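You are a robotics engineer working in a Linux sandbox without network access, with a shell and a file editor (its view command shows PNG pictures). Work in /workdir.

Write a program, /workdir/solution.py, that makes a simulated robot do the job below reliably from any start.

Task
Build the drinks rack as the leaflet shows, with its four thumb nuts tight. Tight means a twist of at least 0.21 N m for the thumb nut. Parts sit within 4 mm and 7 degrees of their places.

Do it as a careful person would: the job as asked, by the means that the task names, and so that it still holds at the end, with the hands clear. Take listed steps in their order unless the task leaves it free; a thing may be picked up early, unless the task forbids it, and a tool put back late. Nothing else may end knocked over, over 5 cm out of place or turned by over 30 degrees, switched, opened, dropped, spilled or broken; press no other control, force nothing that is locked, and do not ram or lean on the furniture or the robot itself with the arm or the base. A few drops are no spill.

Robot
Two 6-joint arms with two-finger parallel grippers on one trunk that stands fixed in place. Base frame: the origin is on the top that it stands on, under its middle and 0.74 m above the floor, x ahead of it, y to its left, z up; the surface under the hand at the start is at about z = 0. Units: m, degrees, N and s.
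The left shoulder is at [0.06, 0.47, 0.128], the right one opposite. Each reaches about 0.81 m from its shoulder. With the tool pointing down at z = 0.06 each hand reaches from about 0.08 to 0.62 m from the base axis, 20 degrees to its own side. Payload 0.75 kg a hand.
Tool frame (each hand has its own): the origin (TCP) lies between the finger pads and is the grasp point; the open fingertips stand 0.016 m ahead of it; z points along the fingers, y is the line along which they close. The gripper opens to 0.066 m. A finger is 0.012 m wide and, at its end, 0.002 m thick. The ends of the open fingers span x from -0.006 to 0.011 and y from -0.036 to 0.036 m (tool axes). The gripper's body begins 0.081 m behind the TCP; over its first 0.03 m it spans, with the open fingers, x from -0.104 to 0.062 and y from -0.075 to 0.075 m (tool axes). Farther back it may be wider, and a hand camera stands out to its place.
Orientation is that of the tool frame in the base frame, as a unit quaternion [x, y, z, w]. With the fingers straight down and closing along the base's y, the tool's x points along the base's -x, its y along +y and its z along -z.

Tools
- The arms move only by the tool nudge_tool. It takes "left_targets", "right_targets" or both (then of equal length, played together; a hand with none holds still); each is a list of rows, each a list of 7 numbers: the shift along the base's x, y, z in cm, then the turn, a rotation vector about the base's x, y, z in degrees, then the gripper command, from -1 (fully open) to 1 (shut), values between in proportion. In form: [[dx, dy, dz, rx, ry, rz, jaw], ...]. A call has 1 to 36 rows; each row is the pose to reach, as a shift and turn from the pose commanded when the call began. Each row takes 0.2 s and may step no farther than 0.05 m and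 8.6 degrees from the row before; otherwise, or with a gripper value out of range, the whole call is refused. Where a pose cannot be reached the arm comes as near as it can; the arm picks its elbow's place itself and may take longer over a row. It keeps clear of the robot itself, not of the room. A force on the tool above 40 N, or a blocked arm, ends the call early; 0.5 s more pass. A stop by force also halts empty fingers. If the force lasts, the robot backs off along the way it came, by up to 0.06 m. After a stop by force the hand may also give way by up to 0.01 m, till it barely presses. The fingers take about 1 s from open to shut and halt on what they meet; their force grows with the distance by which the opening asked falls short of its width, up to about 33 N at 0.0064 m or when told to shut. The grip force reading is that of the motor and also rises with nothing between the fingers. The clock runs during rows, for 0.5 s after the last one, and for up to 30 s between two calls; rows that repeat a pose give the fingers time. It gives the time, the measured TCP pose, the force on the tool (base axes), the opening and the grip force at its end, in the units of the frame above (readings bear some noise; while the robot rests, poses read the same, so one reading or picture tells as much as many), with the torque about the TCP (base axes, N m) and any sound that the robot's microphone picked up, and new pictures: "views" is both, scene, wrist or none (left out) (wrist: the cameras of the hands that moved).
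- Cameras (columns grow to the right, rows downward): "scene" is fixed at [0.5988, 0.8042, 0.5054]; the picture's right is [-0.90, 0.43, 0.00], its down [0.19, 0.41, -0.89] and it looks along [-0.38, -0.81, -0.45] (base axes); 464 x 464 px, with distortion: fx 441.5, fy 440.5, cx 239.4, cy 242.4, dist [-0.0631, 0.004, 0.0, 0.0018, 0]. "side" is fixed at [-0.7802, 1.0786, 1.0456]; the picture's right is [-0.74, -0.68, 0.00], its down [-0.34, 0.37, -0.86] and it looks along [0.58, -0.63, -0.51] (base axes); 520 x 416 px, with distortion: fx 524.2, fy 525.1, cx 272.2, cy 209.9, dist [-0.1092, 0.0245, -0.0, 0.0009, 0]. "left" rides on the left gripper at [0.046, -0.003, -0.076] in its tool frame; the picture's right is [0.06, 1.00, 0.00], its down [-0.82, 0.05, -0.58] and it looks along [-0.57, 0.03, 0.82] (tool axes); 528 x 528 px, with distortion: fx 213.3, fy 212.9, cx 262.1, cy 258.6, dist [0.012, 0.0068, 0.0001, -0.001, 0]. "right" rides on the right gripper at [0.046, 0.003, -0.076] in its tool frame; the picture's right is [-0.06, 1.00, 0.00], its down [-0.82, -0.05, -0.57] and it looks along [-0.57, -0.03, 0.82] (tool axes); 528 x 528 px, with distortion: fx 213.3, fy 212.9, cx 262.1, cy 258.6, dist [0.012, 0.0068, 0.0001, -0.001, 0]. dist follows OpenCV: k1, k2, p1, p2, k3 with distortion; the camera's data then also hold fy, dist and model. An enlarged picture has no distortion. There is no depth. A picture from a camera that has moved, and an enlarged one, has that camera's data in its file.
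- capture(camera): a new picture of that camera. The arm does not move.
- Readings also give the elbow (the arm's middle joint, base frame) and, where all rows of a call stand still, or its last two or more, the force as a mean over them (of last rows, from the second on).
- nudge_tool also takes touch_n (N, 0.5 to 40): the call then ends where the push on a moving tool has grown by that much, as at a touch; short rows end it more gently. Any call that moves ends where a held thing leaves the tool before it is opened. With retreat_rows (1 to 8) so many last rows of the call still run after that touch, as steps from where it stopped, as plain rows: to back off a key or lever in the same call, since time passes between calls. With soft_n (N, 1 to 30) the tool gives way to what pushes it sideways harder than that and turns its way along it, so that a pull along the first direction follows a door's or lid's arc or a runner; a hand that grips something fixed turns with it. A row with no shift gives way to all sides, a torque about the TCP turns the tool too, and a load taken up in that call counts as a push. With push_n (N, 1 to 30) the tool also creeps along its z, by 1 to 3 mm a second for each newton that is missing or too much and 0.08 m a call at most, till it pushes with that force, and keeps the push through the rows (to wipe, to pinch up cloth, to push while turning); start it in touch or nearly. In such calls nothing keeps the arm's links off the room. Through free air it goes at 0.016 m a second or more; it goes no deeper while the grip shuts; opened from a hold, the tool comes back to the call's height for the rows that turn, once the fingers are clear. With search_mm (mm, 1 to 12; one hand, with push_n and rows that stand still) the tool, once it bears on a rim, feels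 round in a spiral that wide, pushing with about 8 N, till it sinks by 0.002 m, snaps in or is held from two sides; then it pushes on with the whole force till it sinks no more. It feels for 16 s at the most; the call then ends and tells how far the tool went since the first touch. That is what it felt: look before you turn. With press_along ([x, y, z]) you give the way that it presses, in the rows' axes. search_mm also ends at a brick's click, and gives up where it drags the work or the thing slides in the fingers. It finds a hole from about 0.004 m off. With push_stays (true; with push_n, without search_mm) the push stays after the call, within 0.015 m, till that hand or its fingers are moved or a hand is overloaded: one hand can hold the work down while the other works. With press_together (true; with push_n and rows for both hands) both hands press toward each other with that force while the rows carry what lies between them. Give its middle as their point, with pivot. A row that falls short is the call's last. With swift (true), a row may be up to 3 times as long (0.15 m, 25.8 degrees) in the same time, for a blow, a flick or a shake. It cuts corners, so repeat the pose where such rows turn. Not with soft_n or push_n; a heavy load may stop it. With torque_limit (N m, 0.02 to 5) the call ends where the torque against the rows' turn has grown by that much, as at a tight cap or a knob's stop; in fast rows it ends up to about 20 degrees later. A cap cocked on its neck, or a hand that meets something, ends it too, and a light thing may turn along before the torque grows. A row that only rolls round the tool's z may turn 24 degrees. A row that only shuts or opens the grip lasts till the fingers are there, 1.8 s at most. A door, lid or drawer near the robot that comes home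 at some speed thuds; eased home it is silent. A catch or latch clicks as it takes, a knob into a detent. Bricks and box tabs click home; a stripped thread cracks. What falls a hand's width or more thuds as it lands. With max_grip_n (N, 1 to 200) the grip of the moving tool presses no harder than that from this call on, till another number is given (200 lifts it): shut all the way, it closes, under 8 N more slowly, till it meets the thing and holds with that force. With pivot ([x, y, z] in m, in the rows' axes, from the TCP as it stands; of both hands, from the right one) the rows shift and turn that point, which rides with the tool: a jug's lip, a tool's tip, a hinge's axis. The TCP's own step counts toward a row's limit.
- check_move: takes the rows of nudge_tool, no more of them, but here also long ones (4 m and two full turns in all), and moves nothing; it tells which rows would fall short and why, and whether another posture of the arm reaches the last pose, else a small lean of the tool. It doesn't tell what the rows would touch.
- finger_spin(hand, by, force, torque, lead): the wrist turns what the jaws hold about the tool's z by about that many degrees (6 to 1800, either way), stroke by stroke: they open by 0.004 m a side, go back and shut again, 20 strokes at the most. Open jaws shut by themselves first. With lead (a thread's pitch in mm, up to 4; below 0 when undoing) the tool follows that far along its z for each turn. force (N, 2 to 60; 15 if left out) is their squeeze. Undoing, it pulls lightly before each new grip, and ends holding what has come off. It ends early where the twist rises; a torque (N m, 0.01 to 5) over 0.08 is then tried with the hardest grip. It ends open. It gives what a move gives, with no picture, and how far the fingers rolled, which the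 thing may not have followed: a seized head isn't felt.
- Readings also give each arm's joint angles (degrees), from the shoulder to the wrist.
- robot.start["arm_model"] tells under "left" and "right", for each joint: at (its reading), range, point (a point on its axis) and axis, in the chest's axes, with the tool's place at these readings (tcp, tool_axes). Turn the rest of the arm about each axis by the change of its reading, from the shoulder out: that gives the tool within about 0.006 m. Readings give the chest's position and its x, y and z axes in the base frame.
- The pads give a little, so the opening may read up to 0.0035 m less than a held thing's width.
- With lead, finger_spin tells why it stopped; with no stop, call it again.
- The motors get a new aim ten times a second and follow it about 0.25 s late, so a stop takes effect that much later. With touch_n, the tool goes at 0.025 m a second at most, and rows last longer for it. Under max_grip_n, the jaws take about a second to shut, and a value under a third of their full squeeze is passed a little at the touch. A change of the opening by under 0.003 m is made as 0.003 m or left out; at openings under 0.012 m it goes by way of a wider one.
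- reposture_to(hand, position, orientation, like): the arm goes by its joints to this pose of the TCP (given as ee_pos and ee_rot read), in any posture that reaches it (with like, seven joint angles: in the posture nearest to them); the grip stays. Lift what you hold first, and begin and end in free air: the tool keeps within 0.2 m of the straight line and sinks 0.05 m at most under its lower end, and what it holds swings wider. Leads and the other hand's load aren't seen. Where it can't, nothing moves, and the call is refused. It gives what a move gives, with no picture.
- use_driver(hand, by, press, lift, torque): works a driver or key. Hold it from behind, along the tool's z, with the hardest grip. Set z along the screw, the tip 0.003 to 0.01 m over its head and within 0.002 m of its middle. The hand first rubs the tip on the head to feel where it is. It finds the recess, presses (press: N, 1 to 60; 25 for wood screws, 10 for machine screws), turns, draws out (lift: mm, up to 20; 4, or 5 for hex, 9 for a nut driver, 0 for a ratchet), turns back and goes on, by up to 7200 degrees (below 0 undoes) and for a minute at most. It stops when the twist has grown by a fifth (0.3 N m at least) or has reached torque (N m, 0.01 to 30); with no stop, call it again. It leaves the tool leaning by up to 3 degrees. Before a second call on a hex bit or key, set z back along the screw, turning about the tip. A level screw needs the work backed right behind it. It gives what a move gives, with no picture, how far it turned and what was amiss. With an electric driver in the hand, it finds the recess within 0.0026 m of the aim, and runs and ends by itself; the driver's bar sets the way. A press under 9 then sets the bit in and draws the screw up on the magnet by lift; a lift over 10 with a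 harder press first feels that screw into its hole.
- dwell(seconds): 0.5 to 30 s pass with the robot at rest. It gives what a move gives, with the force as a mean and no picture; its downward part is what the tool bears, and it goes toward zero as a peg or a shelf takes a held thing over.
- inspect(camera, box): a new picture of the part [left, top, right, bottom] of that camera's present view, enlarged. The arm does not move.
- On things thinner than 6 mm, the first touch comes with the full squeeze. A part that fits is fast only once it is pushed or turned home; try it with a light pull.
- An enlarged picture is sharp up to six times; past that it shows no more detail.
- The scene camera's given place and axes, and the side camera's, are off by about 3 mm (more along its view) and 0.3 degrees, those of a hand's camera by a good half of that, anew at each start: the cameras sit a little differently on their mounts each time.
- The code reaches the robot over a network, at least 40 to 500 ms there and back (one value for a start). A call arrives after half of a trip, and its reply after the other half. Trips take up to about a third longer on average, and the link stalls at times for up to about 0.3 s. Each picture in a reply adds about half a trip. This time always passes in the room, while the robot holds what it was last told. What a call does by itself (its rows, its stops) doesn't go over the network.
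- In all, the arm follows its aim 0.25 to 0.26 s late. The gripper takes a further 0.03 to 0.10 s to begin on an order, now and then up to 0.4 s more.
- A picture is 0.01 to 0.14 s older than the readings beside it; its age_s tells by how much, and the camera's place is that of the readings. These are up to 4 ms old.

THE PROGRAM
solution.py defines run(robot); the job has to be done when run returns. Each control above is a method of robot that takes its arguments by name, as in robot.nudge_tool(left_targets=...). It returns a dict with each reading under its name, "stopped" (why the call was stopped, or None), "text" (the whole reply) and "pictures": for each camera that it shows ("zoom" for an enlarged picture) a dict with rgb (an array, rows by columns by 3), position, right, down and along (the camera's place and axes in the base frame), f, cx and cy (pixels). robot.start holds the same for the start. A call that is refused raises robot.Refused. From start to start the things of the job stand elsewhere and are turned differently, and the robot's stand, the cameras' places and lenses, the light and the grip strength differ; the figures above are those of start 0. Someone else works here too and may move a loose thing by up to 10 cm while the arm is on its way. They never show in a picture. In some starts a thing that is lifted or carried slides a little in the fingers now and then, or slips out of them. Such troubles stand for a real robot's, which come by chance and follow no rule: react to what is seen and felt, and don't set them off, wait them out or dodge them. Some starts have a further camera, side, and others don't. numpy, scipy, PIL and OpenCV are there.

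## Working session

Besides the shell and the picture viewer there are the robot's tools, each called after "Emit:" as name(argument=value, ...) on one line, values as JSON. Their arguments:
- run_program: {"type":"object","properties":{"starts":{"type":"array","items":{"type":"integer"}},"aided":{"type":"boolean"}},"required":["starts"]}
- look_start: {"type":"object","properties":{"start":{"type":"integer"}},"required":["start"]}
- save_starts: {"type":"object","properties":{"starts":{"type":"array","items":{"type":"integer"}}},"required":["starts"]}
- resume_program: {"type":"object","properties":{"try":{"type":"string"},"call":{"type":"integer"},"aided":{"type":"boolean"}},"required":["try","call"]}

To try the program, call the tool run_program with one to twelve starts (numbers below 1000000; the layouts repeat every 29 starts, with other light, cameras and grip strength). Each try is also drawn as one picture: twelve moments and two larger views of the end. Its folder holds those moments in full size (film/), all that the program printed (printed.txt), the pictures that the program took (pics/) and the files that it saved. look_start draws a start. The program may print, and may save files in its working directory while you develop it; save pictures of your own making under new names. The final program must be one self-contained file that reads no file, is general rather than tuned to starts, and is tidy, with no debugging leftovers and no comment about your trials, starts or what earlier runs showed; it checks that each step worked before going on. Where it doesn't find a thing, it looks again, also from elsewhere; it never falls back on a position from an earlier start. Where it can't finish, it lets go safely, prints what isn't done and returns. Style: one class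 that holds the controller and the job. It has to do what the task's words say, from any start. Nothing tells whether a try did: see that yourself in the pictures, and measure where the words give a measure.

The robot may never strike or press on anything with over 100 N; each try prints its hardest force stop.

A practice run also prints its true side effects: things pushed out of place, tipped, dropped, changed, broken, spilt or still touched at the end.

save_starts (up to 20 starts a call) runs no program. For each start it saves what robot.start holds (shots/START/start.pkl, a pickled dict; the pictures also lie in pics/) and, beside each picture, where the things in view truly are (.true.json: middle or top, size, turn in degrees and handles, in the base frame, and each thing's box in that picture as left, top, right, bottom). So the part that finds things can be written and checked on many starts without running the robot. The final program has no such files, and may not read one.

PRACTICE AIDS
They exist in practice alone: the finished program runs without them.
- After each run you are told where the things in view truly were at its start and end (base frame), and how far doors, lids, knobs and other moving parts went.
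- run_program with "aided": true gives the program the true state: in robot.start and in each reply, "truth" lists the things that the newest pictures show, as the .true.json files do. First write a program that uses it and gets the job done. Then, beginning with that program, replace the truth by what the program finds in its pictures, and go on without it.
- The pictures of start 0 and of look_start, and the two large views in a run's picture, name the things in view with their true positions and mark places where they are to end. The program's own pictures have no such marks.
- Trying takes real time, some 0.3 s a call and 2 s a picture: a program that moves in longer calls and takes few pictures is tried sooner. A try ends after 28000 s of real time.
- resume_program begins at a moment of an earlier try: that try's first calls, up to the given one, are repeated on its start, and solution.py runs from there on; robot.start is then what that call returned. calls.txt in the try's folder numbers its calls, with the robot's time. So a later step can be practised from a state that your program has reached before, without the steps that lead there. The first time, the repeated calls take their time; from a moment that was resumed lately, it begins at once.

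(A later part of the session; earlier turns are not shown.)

```bash
cd /workdir; ls dev; wc -l dev/*.py; cat dev/build.py; cat /tmp/tail.py
```

```text
Pdeck.pkl
__pycache__
arm.py
brief.sh
build.py
cal1.py
cal2.py
cal3.py
cal4.py
cal5.py
core.py
devlog.py
ed.py
explib.py
eyes.py
fake.py
fr.py
geo.py
geo2.py
geo3.py
geom.py
head.txt
job.py
kin.py
models.py
montage.py
nuts.py
ov.py
plan.py
reach.py
rs.py
rs2.py
search.py
shapes.py
sight.py
sim.py
skills.py
slides.py
t1.py
tab.py
tile.py
tp.py
vis.py
    21 dev/arm.py
    26 dev/build.py
    19 dev/cal1.py
    14 dev/cal2.py
    19 dev/cal3.py
    45 dev/cal4.py
     9 dev/cal5.py
   338 dev/core.py
    75 dev/devlog.py
     4 dev/ed.py
    28 dev/explib.py
    18 dev/eyes.py
    22 dev/fake.py
    17 dev/fr.py
    43 dev/geo.py
     7 dev/geo2.py
     7 dev/geo3.py
   121 dev/geom.py
   131 dev/job.py
    18 dev/kin.py
    33 dev/models.py
    15 dev/montage.py
    18 dev/nuts.py
    19 dev/ov.py
   277 dev/plan.py
    39 dev/reach.py
    32 dev/rs.py
    25 dev/rs2.py
   229 dev/search.py
   106 dev/shapes.py
   182 dev/sight.py
    72 dev/sim.py
   364 dev/skills.py
    15 dev/slides.py
    18 dev/t1.py
    13 dev/tab.py
    15 dev/tile.py
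    26 dev/tp.py
   148 dev/vis.py
  2628 total
"""build.py final|debug [tail-file] : joins the modules into /workdir/solution.py"""
import sys,re,os
D='/workdir/dev/'; mode=sys.argv[1]; out=os.environ.get('OUT','/workdir/solution.py')
tops,bodies=[],[]
for m in 'geom shapes sight core plan search skills job'.split():
    s=open(D+m+'.py').read(); s=re.sub(r'^from (geom|shapes|sight|core|plan|search|skills) import \*\n','',s,flags=re.M)
    s=re.sub(r'^U = .*\n','',s,flags=re.M)
    k=re.search(r'^class \w+(\(\w+\))?:\n',s,flags=re.M)
    tops.append((s[:k.start()] if k else s).strip('\n'))
    if k: bodies.append(s[k.end():].strip('\n'))
init=re.match(r'(.*?)\n\n(?=    # ---)',bodies[-1],flags=re.S); bodies[-1]=bodies[-1][init.end():]; bodies.insert(0,init.group(1))
head=open(D+'head.txt').read()
text=head+'\n\n\n'.join(t for t in tops if t)+'\n\n\nclass RackBuilder:\n    """Keeps a picture of the table and of its own errors, and builds the rack step by step."""\n\n'+'\n\n'.join(bodies)+'\n'
if mode=='final':
    text=text.replace("    def log(self, *a):\n        pass\n\n","")
    text=re.sub(r'^ *self\.log\(.*\n','',text,flags=re.M)
    text=re.sub(r'^.*# LOG\n','',text,flags=re.M)
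    text+='\n\ndef run(robot):\n    RackBuilder(robot).build()\n'
else:
    text="import os; os.environ['OMP_NUM_THREADS']=os.environ['OPENBLAS_NUM_THREADS']='1'\n"+text+open(D+'devlog.py').read().replace('from job import *','import traceback')+'\nclass X(Log,RackBuilder): pass\ncv2.setNumThreads(1)\n'
    text+=open(sys.argv[2]).read() if len(sys.argv)>2 else '''def run(robot):
    s=X(Spy(robot))
    try: s.build()
    except Exception: s.say(traceback.format_exc()); s.save()
'''
open(out,'w').write(text)
def run(robot):
    s=resumed(X,robot,'/workdir/runs/030_start16/state533.pkl')
    try:
        a=s.left
        st=s.steps[10]; s.fetch(st); play=s.play; seat=apply(s.where(s.deck),np.r_[CORNERS[0],FLOOR]*MM); seat=s.where(st.thing)[:3,3]*[1,1,0]+[0,0,seat[2]]; n=[0]
        def watched(arm,aims,**k):
            parts=[aims[i:i+12] for i in range(0,len(aims),12)] if len(aims)>30 else [aims]
            for part in parts:
                r=play(arm,part,**k); n[0]+=1
                tau=jacobian(arm.q).T@np.r_[s.reply['left_ft_force'],s.reply['left_ft_torque']]
                s.say('   P',n[0],np.round((apply(s.where(arm),(2.5*MM,0,.016))-seat)*1000,1),round(arm.q[5]/DEG),arm.width,'aim',None if arm.aim is None else arm.aim[1:3]/DEG,'aim-q',None if arm.aim is None else (arm.aim-arm.q)[:5]/DEG,'tau',tau[:5]); s.peek(seat+.015*UP,f'p{n[0]:02d}')
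                if not r: break
            return r
        s.play=watched; s.say('trail',a.trail/DEG, gravity(a.q), a.q/DEG)
        for _ in range(2): s.grip_nut(a,st.thing); s.wrench(a,st.thing)
    except Exception: s.say(traceback.format_exc())
```

```bash
cd /workdir; cat dev/geom.py dev/shapes.py
```

```text
from functools import cache
from heapq import heappop, heappush
from itertools import islice, product, zip_longest
from types import SimpleNamespace as Record

import cv2
import numpy as np
from scipy.spatial import ConvexHull
from scipy.spatial.distance import cdist
from scipy.spatial.transform import Rotation

MM, DEG = 1e-3, np.pi / 180
UP = np.array([0., 0., 1.])


# ---------------------------------------------------------------- poses

def unit(vectors):
    return vectors / (np.linalg.norm(vectors, axis=-1, keepdims=True) + 1e-12)


def turn(vector):
    return cv2.Rodrigues(np.asarray(vector, float))[0]


def turn_of(matrix):
    return Rotation.from_matrix(matrix[:3, :3]).as_rotvec()


def pose(place=(0, 0, 0), axes=None):
    T = np.eye(4)
    T[:3, 3] = place
    if axes is not None:
        T[:3, :3] = axes
    return T


def spin(axis, angle):
    """Rotation matrix about the x, y or z axis (0, 1, 2)."""
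    R, i, j = np.eye(3), (axis + 1) % 3, (axis + 2) % 3
    R[i, i] = R[j, j] = np.cos(angle)
    R[j, i] = np.sin(angle)
    R[i, j] = -R[j, i]
    return R


def inverse(T):
    return pose(-T[:3, :3].T @ T[:3, 3], T[:3, :3].T)


def apply(T, points):
    return np.asarray(points) @ T[:3, :3].T + T[:3, 3]


def twist(step, centre=np.zeros(3)):
    """The motion that turns by step[3:] about centre and shifts by step[:3]."""
    R = turn(step[3:])
    return pose(centre - R @ centre + step[:3], R)


def untwist(T, centre=np.zeros(3)):
    return np.r_[apply(T, centre) - centre, turn_of(T)]


def raised(T, height):
    return pose(height * UP) @ T


def pointing(yaw, tilt):
    """Tool axes with the fingers down, then leaned forward by tilt and turned by yaw."""
    return spin(2, yaw) @ spin(1, np.pi - tilt)


# ---------------------------------------------------------------- arm

UPPER_ARM, FOREARM, HAND = np.array([.0596, 0, .3]), .3, .1998
TOOL_AXES = spin(1, np.pi / 2)
JOINT_AXES = (2, 1, 1, 0, 1, 0)


def links(q):
    """Frames of the six links and of the tool, from the shoulder."""
    frames, T = [], np.eye(4)
    for offset, axis, angle in zip((0, 0, UPPER_ARM, (FOREARM, 0, 0), 0, 0), JOINT_AXES, q):
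        T = T @ pose(offset, spin(axis, angle))
        frames.append(T)
    return frames + [T @ pose((HAND, 0, 0), TOOL_AXES)]


def joints_for(T):
    """Joint angles (elbow up) for a tool pose given from the shoulder, or None."""
    wrist, upper = T[:3, 3] - HAND * T[:3, 2], np.hypot(UPPER_ARM[0], UPPER_ARM[2])
    span = np.sqrt(wrist @ wrist)
    if not .1 < span < upper + FOREARM - 1e-4:
        return None
    waist, rise = np.arctan2(wrist[1], wrist[0]), np.arcsin(wrist[2] / span)
    shoulder = (np.arcsin((upper ** 2 + span ** 2 - FOREARM ** 2) / (2 * upper * span))
                - rise - np.arctan2(UPPER_ARM[0], UPPER_ARM[2]))
    slope = np.arccos((FOREARM ** 2 + span ** 2 - upper ** 2) / (2 * FOREARM * span)) - rise
    M = (spin(2, waist) @ spin(1, slope)).T @ T[:3, :3] @ TOOL_AXES.T
    return np.array([waist, shoulder, slope - shoulder, np.arctan2(M[1, 0], -M[2, 0]),
                     np.arccos(np.clip(M[0, 0], -1, 1)), np.arctan2(M[0, 1], M[0, 2])])


def jacobian(q):
    frames = links(q)
    axes = np.array([T[:3, axis] for T, axis in zip(frames, JOINT_AXES)])
    levers = frames[6][:3, 3] - np.array([T[:3, 3] for T in frames[:6]])
    return np.c_[np.cross(axes, levers), axes].T


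def gravity(q):
    """Rough torque of the arm's own weight on each joint."""
    frames = links(q)
    torque = np.zeros(6)
    for link, mass, centre in ((1, .8, (.02, 0, .226)), (2, .74, (.19, 0, 0)), (5, .8, (.09, 0, .015))):
        at = apply(frames[link], centre)
        for j in range(link + 1):
            lever, axis = at - frames[j][:3, 3], frames[j][:3, JOINT_AXES[j]]
            torque[j] += 9.81 * mass * (lever[0] * axis[1] - lever[1] * axis[0])
    return torque
from geom import *

# ---------------------------------------------------------------- shapes (lengths in mm)

COLOURS = dict(table=(97, 115, 102), plate=(160, 161, 173), card=(163, 159, 155), wood=(145, 126, 100),
               nut=(50, 50, 50), divider=(170, 117, 124), red=(160, 72, 62), orange=(165, 110, 52),
               yellow=(178, 158, 57), green=(69, 130, 76), blue=(57, 92, 142), purple=(108, 82, 138),
               post=(150, 150, 163), sign=(175, 168, 162), wall=(88, 88, 95), stud=(120, 118, 118),
               hole=(18, 18, 18), finger=(45, 45, 45), unknown=(np.nan,) * 3)


def solid(corners, colour, rounding=0.):
    """A convex solid: its face planes, and its edges with the two faces that meet in each."""
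    corners = np.asarray(corners, float) * MM
    hull = ConvexHull(corners)
    _, first, face = np.unique(np.round(hull.equations, 6) + 0., axis=0, return_index=True, return_inverse=True)
    face = face.ravel()
    edges = np.array([(*np.delete(triangle, k), face[i], face[j]) for i, triangle in enumerate(hull.simplices)
                      for k, j in enumerate(hull.neighbors[i]) if face[i] < face[j]])
    return Record(planes=hull.equations[first] * [1, 1, 1, -1], edges=corners[edges[:, :2]], faces=edges[:, 2:],
                  colours=np.tile(COLOURS[colour], (len(first), 1)), corners=corners,
                  rounding=np.full(len(edges), rounding * MM))


def block(x, y, size_x, size_y, foot, top, colour, rounding=0.):
    return [solid([(x + a * size_x / 2, y + b * size_y / 2, z) for a in (-1, 1) for b in (-1, 1)
                   for z in (foot, top)], colour, rounding)]


def disc(x, y, width, foot, top, colour, sides=12):
    radius = width / (1 + np.cos(np.pi / sides))
    return [solid([(x + radius * np.cos(a), y + radius * np.sin(a), z)
                   for a in np.arange(sides) * 2 * np.pi / sides for z in (foot, top)], colour)]


def spokes(*drums):
    """Bars that, set down four times at 45 degrees, fill eight-sided drums (width, foot, top)."""
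    return [block(0, 0, width, .42 * width, foot, top, 'unknown') for width, foot, top in drums]


def socket(x, y, size_x, size_y, foot, height, rim=1.5, chamfer=2.):
    """Four walls, 3 mm thick, with a chamfered mouth."""
    top = foot + height
    cut = ((0, foot), (0, top), (rim, top), (3, top - chamfer), (3, foot))
    return [solid([(x + a * (size_x / 2 - inset), y + b * (size_y / 2 - inset), z) for a, b in ends
                   for inset, z in cut], 'wall')
            for ends in (((-1, -1), (-1, 1)), ((1, -1), (1, 1)), ((-1, -1), (1, -1)), ((-1, 1), (1, 1)))]


def shape(*pieces):
    """Joins pieces (lists of solids) into one shape; each piece also gives one box to keep clear of."""
    solids = [s for piece in pieces for s in piece]
    counts = [len(s.planes) for s in solids]
    first = np.cumsum([0] + counts[:-1])
    bounds = np.array([(c.min(0), c.max(0)) for c in (np.concatenate([s.corners for s in p]) for p in pieces)])
    joined = {key: np.concatenate([vars(s)[key] for s in solids])
              for key in ('planes', 'edges', 'colours', 'corners', 'rounding')}
    return Record(**joined, faces=np.concatenate([s.faces + k for s, k in zip(solids, first)]), first=first,
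                  owner=np.repeat(np.arange(len(solids)), counts), boxes=bounds,
                  low=bounds[:, 0].min(0), high=bounds[:, 1].max(0))


FLOOR = 18
TAG_SLOTS = [(-63, y) for y in (86, 0, -86)]
DIVIDER_SLOTS = [(2, y) for y in (43, -43)]
CORNERS = [(56, 145), (-56, 145), (56, -145), (-56, -145)]
SIGN_SLOT = (64, 0)
TRAY_DIVIDERS = [(-110, y) for y in (78, 26, -26, -78)]
TRAY_POSTS = [(90, y) for y in (87, 29, -29, -87)]
BAYS = ([socket(*at, 19, 43, FLOOR, 8) for at in TAG_SLOTS] + [socket(*at, 87, 12, FLOOR, 12) for at in DIVIDER_SLOTS])
POST_MARKS = [block(0, 0, *size, z, z + 10, 'nut')[0] for z in range(25, 126, 20) for size in ((20.2, 6), (6, 20.2))]
SHAPES = dict(
    clutter=shape(block(400, 0, 500, 1100, 0, 190, 'unknown')),
    table=shape(block(300, 0, 900, 1400, -20, 0, 'table')),
    room=shape(block(300, -680, 1600, 100, 0, 900, 'unknown'), block(750, 0, 100, 1600, 0, 900, 'unknown'),
               block(400, 900, 700, 560, 0, 150, 'unknown')),
    base=shape(block(0, 0, 150, 324, 4, FLOOR, 'plate'), *BAYS,
               *[socket(*at, 26.8, 26.8, FLOOR, 28, 1, 3) for at in CORNERS]),
    deck=shape(block(0, 0, 150, 324, FLOOR - 3, FLOOR, 'plate'), *BAYS, socket(*SIGN_SLOT, 12, 157, FLOOR, 12),
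               *[block(x, 0, 3, 324, 0, FLOOR - 3, 'plate') for x in (-73.5, 73.5)],
               *[disc(*at, 7.6, FLOOR - 3.05, FLOOR + .05, 'hole') for at in CORNERS]),
    tray=shape(block(-25, 0, 290, 230, 0, 8, 'wood'), socket(0, 0, 13, 159, 8, 10),
               *[socket(*at, 89, 13, 8, 10) for at in TRAY_DIVIDERS],
               *[socket(*at, 28.8, 28.8, 8, 22, 1, 3) for at in TRAY_POSTS]),
    leaflet=shape(block(2, 0, 4, 428, 0, 306, 'card')),
    pedestal=shape(*spokes((200, 0, 9), (132, 9, 78), (108, 78, 165))),
    housing=shape(block(-135, 0, 140, 130, 0, 58, 'unknown')),
    foot=shape(*spokes((104, 0, 46), (84, 46, 62), (66, 62, 100))),
    mast=shape(disc(0, 0, 40, 0, 800, 'unknown', 8)),
    hand=shape(block(0, 0, 56, 152, -114, -80, 'unknown'), block(-65, 0, 100, 56, -140, -88, 'unknown'),
               block(46, 0, 40, 48, -108, -66, 'unknown'), disc(0, 0, 84, -245, -114, 'unknown', 8)),
    grasp=shape(block(3, 0, 18, 76, 0, 16, 'unknown')),
    divider=shape(block(0, 0, 80, 5, 0, 50, 'divider', 1)),
    post=shape(block(0, 0, 20, 20, 0, 150, 'post', 1) + POST_MARKS, disc(0, 0, 5.8, 150, 166, 'stud', 8)),
    sign=shape(block(0, 0, 5, 150, 0, 60, 'sign', .5)),
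    nut=shape(disc(0, 0, 28.3, 4, 16, 'nut', 20) + disc(0, 0, 6.7, 0, 16.05, 'hole')),
    **{colour: shape(block(0, 0, 11.6, 35.6, 0, 30, colour, 1))
       for colour in ('red', 'orange', 'yellow', 'green', 'blue', 'purple')})
KNUCKLE = [(x, y, 1) for x in (11.6, -5.8) for y in (1.3, 8.1)]
FINGER = [(KNUCKLE + [(x, y, z) for x, z in ((9, 16), (-2, 15.5)) for y in (0, 2.3)], 'finger'),
          (KNUCKLE + [(21, 5, -40), (21.5, 24, -42), (-21, 6.5, -61), (-21, 28, -61), (22, 5, -61), (22, 28, -61)],
           'unknown'),
          ([(x, y, z) for x, z in ((20, -42), (25, -44), (28, -50), (28, -60), (18, -82), (-22, -82), (-21, -61))
            for y in (4.5, 29)], 'unknown')]
FINGERS = {side: shape(*[[solid(np.array(corners) * [1, side, 1], colour)] for corners, colour in FINGER])
           for side in (-1, 1)}
```

```bash
cd /workdir; cat dev/sight.py dev/core.py | cut -c1-200 | head -c 29000
```

```text
from shapes import *

# ---------------------------------------------------------------- matching shapes to pictures
# A scene is a list of (shape, pose in the camera's frame).

POINT_GAP = 6
CONTRAST = np.array([[1 / 3, 1 / 3, 1 / 3], [1.2, -1.2, 0], [.7, .7, -1.4]], np.float32).T


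def project(view, points):
    return points[..., :2] / points[..., 2:] * view.f + view.centre


def rays(view, pixels):
    pixels = np.asarray(pixels, float)
    return np.concatenate([(pixels - view.centre) / view.f, np.ones(pixels.shape[:-1] + (1,))], -1)


def cast(scene, directions, up):
    """Depth, shaded colour and scene index of what each ray meets first."""
    count = len(directions)
    depth, colour, who = np.full(count, np.inf), np.full((count, 3), np.nan), np.full(count, -1)
    for k, (form, T) in enumerate(scene):
        eye, way = -T[:3, 3] @ T[:3, :3], directions @ T[:3, :3] + 1e-9
        a, b = (form.low - 1e-4 - eye) / way, (form.high + 1e-4 - eye) / way
        near, far = np.minimum(a, b).max(1), np.maximum(a, b).min(1)
        i = np.flatnonzero((near < far) & (far > 0) & (near < depth))
        if not len(i):
            continue
        slope = (way[i] @ form.planes[:, :3].T).astype(np.float32)
        slope[slope == 0] = 1e-12
        reach = (form.planes[:, 3] - form.planes[:, :3] @ eye).astype(np.float32) / slope
        entry = np.where(slope < 0, reach, -np.inf)
        near = np.maximum.reduceat(entry, form.first, 1)
        far = np.minimum.reduceat(np.where(slope < 0, np.inf, reach), form.first, 1)
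        near[(near > far) | (near <= 0)] = np.inf
        hit = near.min(1) < depth[i]
        face = np.where(form.owner == near[hit].argmin(1)[:, None], entry[hit], -np.inf).argmax(1)
        light = .6 + .4 * np.clip(form.planes[face, :3] @ (up @ T[:3, :3]), 0, 1)
        depth[i[hit]], colour[i[hit]], who[i[hit]] = near[hit].min(1), form.colours[face] * light[:, None], k
    return depth, colour, who


def outline(view, scene, which, most=1600):
    """Points on the edges of the shapes `which` that should show, with the contrast expected across each."""
    found = []
    for k in which:
        form, T = scene[k]
        front = (form.planes[:, :3] @ (-T[:3, 3] @ T[:3, :3]) > form.planes[:, 3])[form.faces]
        normals = form.planes[form.faces, :3] @ T[:3, :3].T
        bend = (normals[:, 0] * normals[:, 1]).sum(1)
        shown = front.any(1) & (~front.all(1) | (bend < .85))
        ends, crease, corner = apply(T, form.edges[shown]), front.all(1)[shown], normals[shown].sum(1)
        run = ends[:, 1] - ends[:, 0]
        outward = unit(np.where(crease[:, None], corner, np.cross(ends[:, 0], run)))
        outward *= np.sign((outward * corner).sum(1))[:, None]
        inset = form.rounding[shown, None] * (outward - corner / (1 + bend[shown, None]))
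        count = np.linalg.norm(run, axis=1) * view.f / np.maximum(ends[:, :, 2].mean(1), .05) / POINT_GAP
        count = np.clip(count, 1, 150).astype(int)
        j = np.repeat(np.arange(len(ends)), count)
        share = (np.arange(count.sum()) - np.repeat(np.cumsum(count) - count, count) + .5) / count[j]
        found.append(np.c_[ends[j, 0] + share[:, None] * run[j], run[j], inset[j], crease[j], np.full(len(j), k)])
    found = np.concatenate(found)
    found = found[found[:, 2] > .02]
    pixels = project(view, found[:, :3])
    inside = np.flatnonzero(((pixels > 3) & (pixels < view.size - 4)).all(1))
    inside = inside[np.linspace(0, len(inside) - 1, min(len(inside), most)).astype(int)]
    points, run, inset, crease, owner = np.split(found[inside], [3, 6, 9, 10], 1)
    pixels = pixels[inside]
    across = unit((project(view, points + 1e-3 * run) - pixels)[:, ::-1] * [-1, 1])
    depth, colour, who = cast(scene, rays(view, np.r_[pixels - 1.5 * across, pixels + 1.5 * across, pixels]), view.up)
    before, after, _ = np.log(colour.reshape(3, -1, 3) + 8)
    change = (after - before) @ CONTRAST
    strength = np.linalg.norm(change, axis=1)
    keep = ((depth.reshape(3, -1)[2] > points[:, 2] - 5e-4) & (strength > .15)
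            & (who.reshape(3, -1)[:2] == owner[:, 0]).any(0))
    points = (points + inset)[keep]
    return Record(points=points, pixels=project(view, points), across=across[keep], change=unit(change[keep]),
                  strength=np.maximum(strength[keep], .25), crease=crease[keep, 0] > 0)


def edge_peaks(view, edge, reach):
    """Offsets and weights of the matching colour steps across each outline point."""
    steps = np.arange(-reach - 3, reach + 4)
    along, profile = edge.across[:, ::-1] * [1, -1], 0
    for k in range(-2, 3):
        at = ((edge.pixels + k * along)[:, None] + steps[:, None] * edge.across[:, None]).astype(np.float32)
        profile = profile + cv2.remap(view.image, at[..., 0], at[..., 1], cv2.INTER_LINEAR,
                                      borderMode=cv2.BORDER_REPLICATE)
    rise = 2 * (profile[:, 3:-1] - profile[:, 1:-3]) / (profile[:, 4:] + profile[:, :-4])
    rise = np.einsum('psc,pc->ps', rise, edge.change @ CONTRAST.T)
    rise = np.maximum(rise, -rise * np.where(edge.crease, .7, .25)[:, None])
    a, b, c = rise[:, :-2], rise[:, 1:-1], rise[:, 2:]
    offset = steps[3:-3] + np.clip(.5 * (a - c) / np.minimum(a - 2 * b + c, -1e-6), -.5, .5)
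    return offset, np.where((b >= a) & (b > c) & (b > .05), np.minimum(b / (.4 * edge.strength[:, None]), 1), 0)


def slide(view, edge, centre, doubt):
    """The likeliest pixels of the outline: each of a few bendings that doubt allows is slid over the picture."""
    root = np.linalg.cholesky(doubt)
    motion = image_motion(view, edge.points, centre) @ root
    shift = motion.mean(0)
    reach = float(np.clip(3 * np.linalg.norm(shift, axis=1).max(), 6, 110))
    stride = max(1, round(reach / 18))
    _, sizes, modes = np.linalg.svd((motion - shift).reshape(-1, 6) / np.sqrt(len(motion)), full_matrices=False)
    counts = np.minimum((sizes[:2] / max(stride, 1.5)).astype(int), (3, 2))
    image = np.log(cv2.GaussianBlur(view.image, (0, 0), .7 * stride + .3)[::stride, ::stride]) @ CONTRAST
    reach = int(reach / stride)
    pad = reach + 40
    slopes = np.pad(np.dstack([cv2.Sobel(image, -1, 1, 0, scale=.25), cv2.Sobel(image, -1, 0, 1, scale=.25)]),
                    ((pad, pad), (pad, pad), (0, 0)))
    some = np.linspace(0, len(edge.pixels) - 1, min(len(edge.pixels), 150)).astype(int)
    weights = (np.c_[edge.change * edge.across[:, :1], edge.change * edge.across[:, 1:]]
               / (.25 * edge.strength[:, None]))[some].astype(np.float32)
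    against = np.where(edge.crease[some], .6, -.3).astype(np.float32)
    moves = stride * np.dstack(np.meshgrid(*[np.arange(-reach, reach + 1)] * 2))
    spread = np.linalg.inv(shift @ shift.T + 9 * np.eye(2))
    places = []
    for amounts in product(*[np.arange(-n, n + 1) * 2.6 / (n + .5) for n in counts]):
        pixels = project(view, apply(twist(root @ (amounts @ modes[:2]), centre), edge.points))
        cells = np.clip(np.round(pixels[some] / stride).astype(int) + pad, reach, len(slopes) - reach - 1)
        score = np.array([slopes[y - reach:y + reach + 1, x - reach:x + reach + 1] @ w
                          for (x, y), w in zip(cells, weights)]).clip(-1, 1)
        score = np.where(score > 0, score, -score * against[:, None, None]).mean(0)
        score -= .012 * (((moves @ spread) * moves).sum(2) + np.dot(amounts, amounts))
        best = np.unravel_index(score.argmax(), score.shape)
        places.append((score[best], pixels + moves[best]))
    return [pixels for _, pixels in sorted(places, key=lambda place: -place[0])[:4]]


def image_motion(view, points, centre):
    """How the pixels of points change with a twist about centre."""
    J = np.zeros((len(points), 2, 3))
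    J[:, 0, 0] = J[:, 1, 1] = 1
    J[:, :, 2] = -points[:, :2] / points[:, 2:]
    J *= view.f / points[:, 2, None, None]
    return np.concatenate([J, np.cross((points - centre)[:, None], J)], 2)


def match(view, scene, which, centre, doubt):
    """The twist about centre, of covariance doubt, that lays the shapes `which` on the picture.

    Also gives the information that the picture holds on it, and the share of the outline that was found."""
    prior, first = np.linalg.inv(doubt), outline(view, scene, which)
    best = Record(step=np.zeros(6), information=0 * prior, score=0., count=len(first.points), edge=first)
    if best.count < 12:
        return best
    J = image_motion(view, first.points, centre)
    reach = 3 * np.sqrt(np.einsum('pia,ab,pib->pi', J, doubt, J).mean(0).max())
    for goal in slide(view, first, centre, doubt) + [None] if reach > 8 else [None]:
        M, edge = np.eye(4), first
        for _ in range(3 * (goal is not None)):
            points = apply(M, first.points)
            J = image_motion(view, points, centre).reshape(-1, 6)
            pull = J.T @ (goal - project(view, points)).ravel() / len(points) - prior @ untwist(M, centre)
            M = twist(np.linalg.solve(J.T @ J / len(points) + prior, pull), centre) @ M
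        for stage, widths in enumerate(((6, 4, 2.5) if reach > 8 else (4, 2.5), (2, 1.3, .8))):
            if stage or goal is not None:
                edge = outline(view, [(form, M @ T if k in which else T) for k, (form, T) in enumerate(scene)], which)
            if len(edge.points) < 12:
                break
            rest, each = apply(inverse(M), edge.points), np.arange(len(edge.points))
            offset, quality = edge_peaks(view, edge, int(3 * widths[0]) + 1)
            for width in np.repeat(widths, 3):
                points = apply(M, rest)
                miss = offset - ((project(view, points) - edge.pixels) * edge.across).sum(1)[:, None]
                weight = quality / (1 + (miss / width) ** 2 / 2) ** 2
                miss, weight = miss[each, weight.argmax(1)], weight.max(1)
                J = (image_motion(view, points, centre) * edge.across[:, :, None]).sum(1)
                scaled = weight / (max(width, 1) ** 2 * max(1, len(weight) / 100))
                information = J.T @ (scaled[:, None] * J)
                pull = J.T @ (scaled * miss) - prior @ untwist(M, centre)
                M = twist(np.linalg.solve(information + prior, pull), centre) @ M
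        else:
            edge.found = (np.abs(miss) < max(1.2, .35 * MM * view.f / points[:, 2].mean())) & (weight > .1)
            edge.at = project(view, apply(M, rest))
            if edge.found.mean() > best.score:
                best = Record(step=untwist(M, centre), information=information, score=edge.found.mean(),
                              count=len(miss), edge=edge)
            if best.score > .8:
                break
    return best
from sight import *

# ---------------------------------------------------------------- the arms' figures

JOINT_LOW = np.array([-150, -60, -69, -140, 14, -168]) * DEG
JOINT_HIGH = np.array([150, 66, 80, 140, 122, 168]) * DEG
STIFFNESS = np.array([43, 265, 227, 10.4, 37, 10.4])
FULL_OPEN = .066
# What is estimated for each arm: joint offsets, the stand's place, the camera's mount, and
# joint offsets that hold only near the present posture.
OFFSET, STAND, MOUNT, LOCAL = slice(0, 6), slice(6, 12), slice(12, 18), slice(18, 24)
ARM_DOUBT = np.r_[np.array([1, 1, 1, 2.5, 2.5, 2.5]) * DEG, [5 * MM, 4 * MM, 2 * MM], [.35 * DEG] * 3,
                  [2 * MM] * 3, [.2 * DEG] * 3, np.array([.04, .04, .05, .12, .12, .12]) * DEG]
# A joint trails its command by: bias + direction * (friction + rubbing * |torque|) + give * torque.
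TRAIL = np.array([[0, .26, 0, 0], [0, .15, .08, 0], [0, .35, 0, 0], [0, .13, 0, 0], [0, .1, 0, 0], [0, .28, 0, 0]]) * DEG
TRAIL_DOUBT = np.array([[.1, .1, 0, 0], [.6, .12, .03, .15], [.5, .1, 0, .1], [.3, .06, 0, 1], [.3, .06, 0, .6],
                        [.1, .1, 0, 0]]) * DEG


def doubts(across, height, tilt, yaw):
    """Standard deviations of a pose, given in mm and degrees."""
    return np.array([across * MM, across * MM, height * MM, tilt * DEG, tilt * DEG, yaw * DEG])


def carry_over(T, centre):
    """Turns a small twist in the frame T into a twist about centre in the outer frame."""
    R, A = T[:3, :3], np.zeros((6, 6))
    A[:3, :3] = A[3:, 3:] = R
    A[:3, 3:] = np.cross(R.T, centre - T[:3, 3]).T
    return A


class Core:
    def wake_up(self, robot):
        self.robot = robot
        self.everything = []
        self.doubt = np.zeros((0, 0))
        self.left, self.right = self.arms = [self.new_arm(name) for name in ('left', 'right')]
        self.take_readings(robot.start)
        for arm in self.arms:
            picture = robot.start['pictures'][arm.name]
            arm.mount = inverse(pose(arm.shoulder) @ links(arm.q)[6]) @ self.camera_pose(picture)
            arm.lens = Record(f=picture['f'], centre=np.array([picture['cx'], picture['cy']]),
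                              size=len(picture['rgb']))
            arm.seen_at = arm.q

    def log(self, *a):
        pass

    # ------------------------------------------------------------ what is believed

    def new_states(self, deviations):
        start = len(self.doubt)
        self.doubt = np.pad(self.doubt, (0, len(deviations)))
        self.doubt[start:, start:] = np.diag(deviations ** 2)
        return np.arange(start, len(self.doubt))

    def new_arm(self, name):
        start = self.robot.start
        shoulder = np.add(start['chest position'], start['arm_model'][name]['point'][1])
        return Record(name=name, kind='arm', shoulder=shoulder, shape=SHAPES['grasp'], T=None, aim=None, rest=None, lost=True,
                      errors=np.zeros(len(ARM_DOUBT)), states=self.new_states(ARM_DOUBT), opening=FULL_OPEN,
                      fingers_seen=False, light=0., idle=[.07], trail=TRAIL.copy(),
                      trail_doubt=np.array([np.diag(row ** 2) for row in TRAIL_DOUBT]))

    def new_thing(self, kind, T=None, deviations=np.zeros(6), parent=None):
        thing = Record(kind=kind, shape=SHAPES[kind], states=self.new_states(np.zeros(6)), parent=None, T=None, last=None)
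        self.everything.append(thing)
        if T is not None:
            self.believe(thing, T, deviations, parent)
        return thing

    @property
    def things(self):
        """The things whose place is known."""
        return [thing for thing in self.everything if self.known(thing)]

    def known(self, thing):
        return thing is None or thing.kind == 'arm' or thing.T is not None and self.known(thing.parent)

    def believe(self, thing, T, deviations, parent=None, frame=None):
        """Sets a thing at T in its parent, forgetting what was known of its pose."""
        thing.T, thing.parent = T, parent
        self.doubt[thing.states] = self.doubt[:, thing.states] = 0
        self.loosen(thing, deviations, frame)

    def loosen(self, thing, deviations, frame=None):
        """Adds to the doubt on a thing's pose; the deviations hold in frame (the parent's axes at the thing)."""
        A = carry_over(inverse(thing.T) @ (pose(thing.T[:3, 3]) if frame is None else frame), np.zeros(3))
        self.doubt[np.ix_(thing.states, thing.states)] += A * deviations ** 2 @ A.T

    def lose(self, thing):
        thing.last, thing.T, thing.parent = self.where(thing)[:3, 3], None, None

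    def held(self, arm):
        return next((thing for thing in self.things if thing.parent is arm), None)

    @staticmethod
    def holds(arm):
        return max(arm.grip.width - 4.5 * MM, MM) < arm.width < arm.grip.width + 3 * MM

    def where(self, thing):
        if thing is None:
            return np.eye(4)
        return self.frames(thing, thing.q)[6] if thing.kind == 'arm' else self.where(thing.parent) @ thing.T

    def family(self, thing):
        """The thing with all that stands on it, or an arm with what it holds."""
        return [thing] + [t for child in self.things if child.parent is thing for t in self.family(child)]

    def stand(self, arm):
        return pose(arm.shoulder) @ twist(arm.errors[STAND])

    def frames(self, arm, q):
        """Where the links and the tool truly are when the joints read q."""
        return self.stand(arm) @ np.array(links(q + arm.errors[OFFSET] + arm.errors[LOCAL]))

    def posture(self, arm, T, margin=0.):
        """The joint readings that truly bring the tool to T, or None if it is out of reach."""
        q = joints_for(inverse(self.stand(arm)) @ T)
        if q is not None:
            q = q - arm.errors[OFFSET] - arm.errors[LOCAL]
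            if (q > JOINT_LOW + margin).all() and (q < JOINT_HIGH - margin).all():
                return q
        return None

    def sensitivity(self, thing, centre):
        """How a thing or a tool moves (a twist about centre) with each of the estimated figures."""
        J = np.zeros((6, len(self.doubt)))
        while thing is not None and thing.kind != 'arm':
            J[:, thing.states] = carry_over(self.where(thing), centre)
            thing = thing.parent
        if thing is not None:
            joints = np.array([carry_over(T, centre)[:, 3 + axis]
                               for T, axis in zip(self.frames(thing, thing.q), JOINT_AXES)]).T
            J[:, thing.states[OFFSET]] = J[:, thing.states[LOCAL]] = joints
            J[:, thing.states[STAND]] = carry_over(self.stand(thing), centre)
        return J

    # ------------------------------------------------------------ seeing

    @staticmethod
    def camera_pose(picture):
        U, _, V = np.linalg.svd(np.c_[picture['right'], picture['down'], picture['along']])
        return pose(picture['position'], U @ V)

    def camera(self, arm, tool=None):
        return (self.where(arm) if tool is None else tool) @ arm.mount @ twist(arm.errors[MOUNT])

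    def photograph(self, arm, points=None, border=.012):
        """A picture of the hand's camera, enlarged to show the given points."""
        size = arm.lens.size
        box = [0, 0, size, size]
        if points is not None:
            points = apply(inverse(self.camera(arm)), points)
            points[:, 2] = np.maximum(points[:, 2], .02)
            pixels, extra = project(arm.lens, points), arm.lens.f * border / points[:, 2:]
            low, high = np.clip((pixels - extra).min(0), 0, size), np.clip((pixels + extra).max(0), 0, size)
            side = int(np.clip((high - low).max(), size / 4, size))
            corner = np.clip((low + high - side) / 2, 0, size - side).astype(int)
            box = [*corner.tolist(), *(corner + side).tolist()]
        picture = self.robot.inspect(camera=arm.name, box=box)['pictures']['zoom']
        q = joints_for(pose(-arm.shoulder) @ self.camera_pose(picture) @ inverse(arm.mount))
        arm.q = arm.q if q is None else q
        for each in self.arms:
            self.fade(each)
        view = Record(arm=arm, f=picture['f'], centre=np.array([picture['cx'], picture['cy']]),
                      size=np.array(picture['rgb'].shape[1::-1]), up=self.camera(arm)[2, :3],
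                      image=cv2.GaussianBlur(picture['rgb'].astype(np.float32), (0, 0), .6) + 8)
        self.log('picture', view, picture)
        return view

    def fade(self, arm):
        """Forgets the local joint offsets as far as the arm has moved since the last picture."""
        keep, local = np.exp(-np.abs(arm.q - arm.seen_at).sum() / .5), arm.states[LOCAL]
        arm.seen_at = arm.q
        arm.errors[LOCAL] *= keep
        self.doubt[local] *= keep
        self.doubt[:, local] *= keep
        self.doubt[local, local] += (1 - keep ** 2) * ARM_DOUBT[LOCAL] ** 2

    def other(self, arm):
        return self.right if arm is self.left else self.left

    def scene(self, arm, tool=None):
        """All known shapes in the frame of this hand's camera: the things first, then its own fingers."""
        other, tool = self.other(arm), self.where(arm) if tool is None else tool
        shapes = [(thing.shape, self.where(thing)) for thing in self.things]
        shapes += [(FINGERS[side], T @ pose((0, side * hand.width / 2, 0)))
                   for hand, T in ((arm, tool), (other, self.where(other))) for side in (-1, 1)]
        shapes += [(SHAPES['table'], np.eye(4)), (SHAPES['hand'], self.where(other))]
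        to_camera = inverse(self.camera(arm, tool))
        return [(form, to_camera @ T) for form, T in shapes]

    def compare(self, view, thing):
        """Matches a thing with what stands on it, or the hand's own fingertips, to the picture."""
        arm, camera = view.arm, self.camera(view.arm)
        centre = apply(self.where(thing), (thing.shape.low + thing.shape.high) / 2)
        J = self.sensitivity(thing, centre) - self.sensitivity(arm, centre)
        J[:, arm.states[MOUNT]] -= carry_over(camera, centre)
        J = carry_over(pose(axes=camera[:3, :3].T), np.zeros(3)) @ J
        doubt = J @ self.doubt @ J.T + np.diag(doubts(.15, .25, .08, .08) ** 2)
        group = self.family(thing)
        which = [k for k, t in enumerate(self.things + [arm, arm]) if any(t is member for member in group)]
        fit = match(view, self.scene(arm), which, apply(inverse(camera), centre), doubt)
        fit.J, fit.doubt, fit.T = J, doubt, thing.T
        fit.surprise = np.sqrt(fit.step @ np.linalg.solve(doubt, fit.step))
        return fit

    def accept(self, fit):
        """Corrects all beliefs by a match."""
        prior = np.linalg.inv(fit.doubt)
        gain = self.doubt @ fit.J.T @ prior
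        self.doubt -= gain @ (fit.doubt - np.linalg.inv(fit.information + prior)) @ gain.T
        self.doubt = (self.doubt + self.doubt.T) / 2
        change = gain @ fit.step
        for arm in self.arms:
            arm.errors += change[arm.states]
        for thing in self.things:
            thing.T = thing.T @ twist(change[thing.states])

    def measure(self, view, thing, guesses=(), least=.6, count=12, enough=1.):
        """Looks for a thing where it is believed to be, and at the guesses. True if the picture shows it."""
        believed, best, thing.astray = thing.T, None, True
        for thing.T in (believed, *guesses):
            fit = self.compare(view, thing)
            fit.good = fit.score > least and fit.count >= count and fit.surprise < 6
            thing.astray &= fit.score < .35 and fit.count >= count
            self.log('measure', view, thing, fit)
            if fit.good and (best is None or fit.score > best.score + .02):
                best = fit
                if fit.score > enough:
                    break
        thing.T = believed if best is None else best.T
        if best is not None:
            self.accept(best)
        return best is not None

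    # ------------------------------------------------------------ moving

    def take_readings(self, reply):
        for arm in self.arms:
            axes = Rotation.from_quat(reply[arm.name + '_ee_rot']).as_matrix()
            q = joints_for(pose(np.array(reply[arm.name + '_ee_pos']) - arm.shoulder, axes))
            arm.q = arm.q if q is None else q
            arm.width = reply[arm.name + '_gripper_width']
            arm.squeeze = reply[arm.name + '_finger_force']
        self.reply = reply

    def reposture(self, arm, q):
        """Goes to q by an absolute command, after which the commanded pose is known again."""
        T = pose(arm.shoulder) @ links(q)[6]
        mirror = -1 if arm is self.left else 1
        like = np.array([mirror * q[0], q[1], 0, q[2] + np.pi / 2, mirror * q[3], q[4], mirror * q[5]]) / DEG
        self.take_readings(self.robot.reposture_to(
            hand=arm.name, position=T[:3, 3].tolist(), orientation=Rotation.from_matrix(T[:3, :3]).as_quat().tolist(),
            like=like.tolist()))
        arm.aim, arm.rest, arm.lost = q, q, False

    @staticmethod
    def trail_terms(q, direction):
        torque = gravity(q)
        return np.c_[np.ones(6), direction, direction * np.abs(torque), torque - [0, 3, 3.8, 0, 0, 0]]

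    def resting_aim(self, arm, q=None):
        """The command that holds the arm at q, or where it is, with no joint straining against its friction."""
        q = arm.q if q is None else q
        return q + (arm.trail * self.trail_terms(q, np.zeros(6))).sum(1)

    def play(self, arm, aims, **options):
        """Sends the commanded postures as rows. False if the arm was stopped on its way."""
        if arm.aim is None:
            arm.aim, arm.lost = self.resting_aim(arm), True
        rows, last = [], arm.aim
        for aim in aims:
            count, widest = 1, 8 * DEG if (aim - last)[:5].any() else 22 * DEG
            while True:
                poses = [links(last + (aim - last) * k / count)[6] for k in range(count + 1)]
                steps = np.array([np.r_[(b - a)[:3, 3], turn_of(b @ inverse(a))] for a, b in zip(poses, poses[1:])])
                size = max(np.linalg.norm(steps[:, :3], axis=1).max() / .045,
                           np.linalg.norm(steps[:, 3:], axis=1).max() / widest)
                if size < 1:
                    break
                count = int(count * size) + 1
            rows += [last + (aim - last) * (k + 1) / count for k in range(count)]
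            last = aim
        while rows:
            origin, targets = links(arm.aim)[6], []
            for q in rows[:36]:
                T = links(q)[6]
                rotation = turn_of(T @ inverse(origin)) / DEG
                if np.linalg.norm(rotation) > 160:
                    break
                targets.append([*(100 * (T - origin)[:3, 3]).tolist(), *rotation.tolist(),
                                1 - 2 * arm.opening / FULL_OPEN])
            reply = self.robot.nudge_tool(**{arm.name + '_targets': targets}, views='none', **options)
            self.take_readings(reply)
            arm.aim, rows = rows[len(targets) - 1], rows[len(targets):]
            self.log('reply', arm, reply)
            arm.stop = reply['stopped'] or ('out of reach' if 'out of reach' in reply['text'] else '')
            if arm.stop:
                arm.aim = None
                self.take_readings(self.robot.dwell(seconds=1))
                arm.rest = self.resting_aim(arm)
            thing = self.held(arm)
            if thing is not None and not self.holds(arm):
                self.lose(thing)
                raise RuntimeError(f'the {thing.kind} slipped out of the fingers')
            if arm.stop:
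                return False
        return True

    def follow(self, arm, path, push=None, free=True, **options):
        """Moves through the postures of path, leading each joint by what it is expected to trail.

        With push, the tool presses with that force at the end."""
        start, last, aims, direction = arm.q, arm.q, [], np.zeros(6)
        for q in path:
            direction = np.clip(direction + (q - last) / (.04 * DEG), -1, 1)
            terms, last = self.trail_terms(q, direction), q
            aims.append(q + (arm.trail * terms).sum(1))
        if push is not None:
            lead = jacobian(last)[:3].T @ push / STIFFNESS
            aims += [aims[-1] + lead * share for share in (.5, 1, 1)]
        arm.rest = self.resting_aim(arm, last)
        if not self.play(arm, aims, **options):
            return False
        if push is not None:
            arm.rest = self.resting_aim(arm)
        elif free:
            self.log('trail', arm, last, direction)
            for j in np.flatnonzero(np.abs(direction) == 1):
                doubt = arm.trail_doubt[j]
                doubt[0, 0] += (.04 * DEG) ** 2 + (.25 * DEG) ** 2 * min(np.abs(last - start).sum(), 1)
                gain = doubt @ terms[j] / (terms[j] @ doubt @ terms[j] + (.1 * DEG) ** 2)
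                arm.trail[j] += gain * np.clip(last[j] - arm.q[j], -3 * DEG, 3 * DEG)
                doubt -= np.outer(gain, terms[j] @ doubt)
        return True
```

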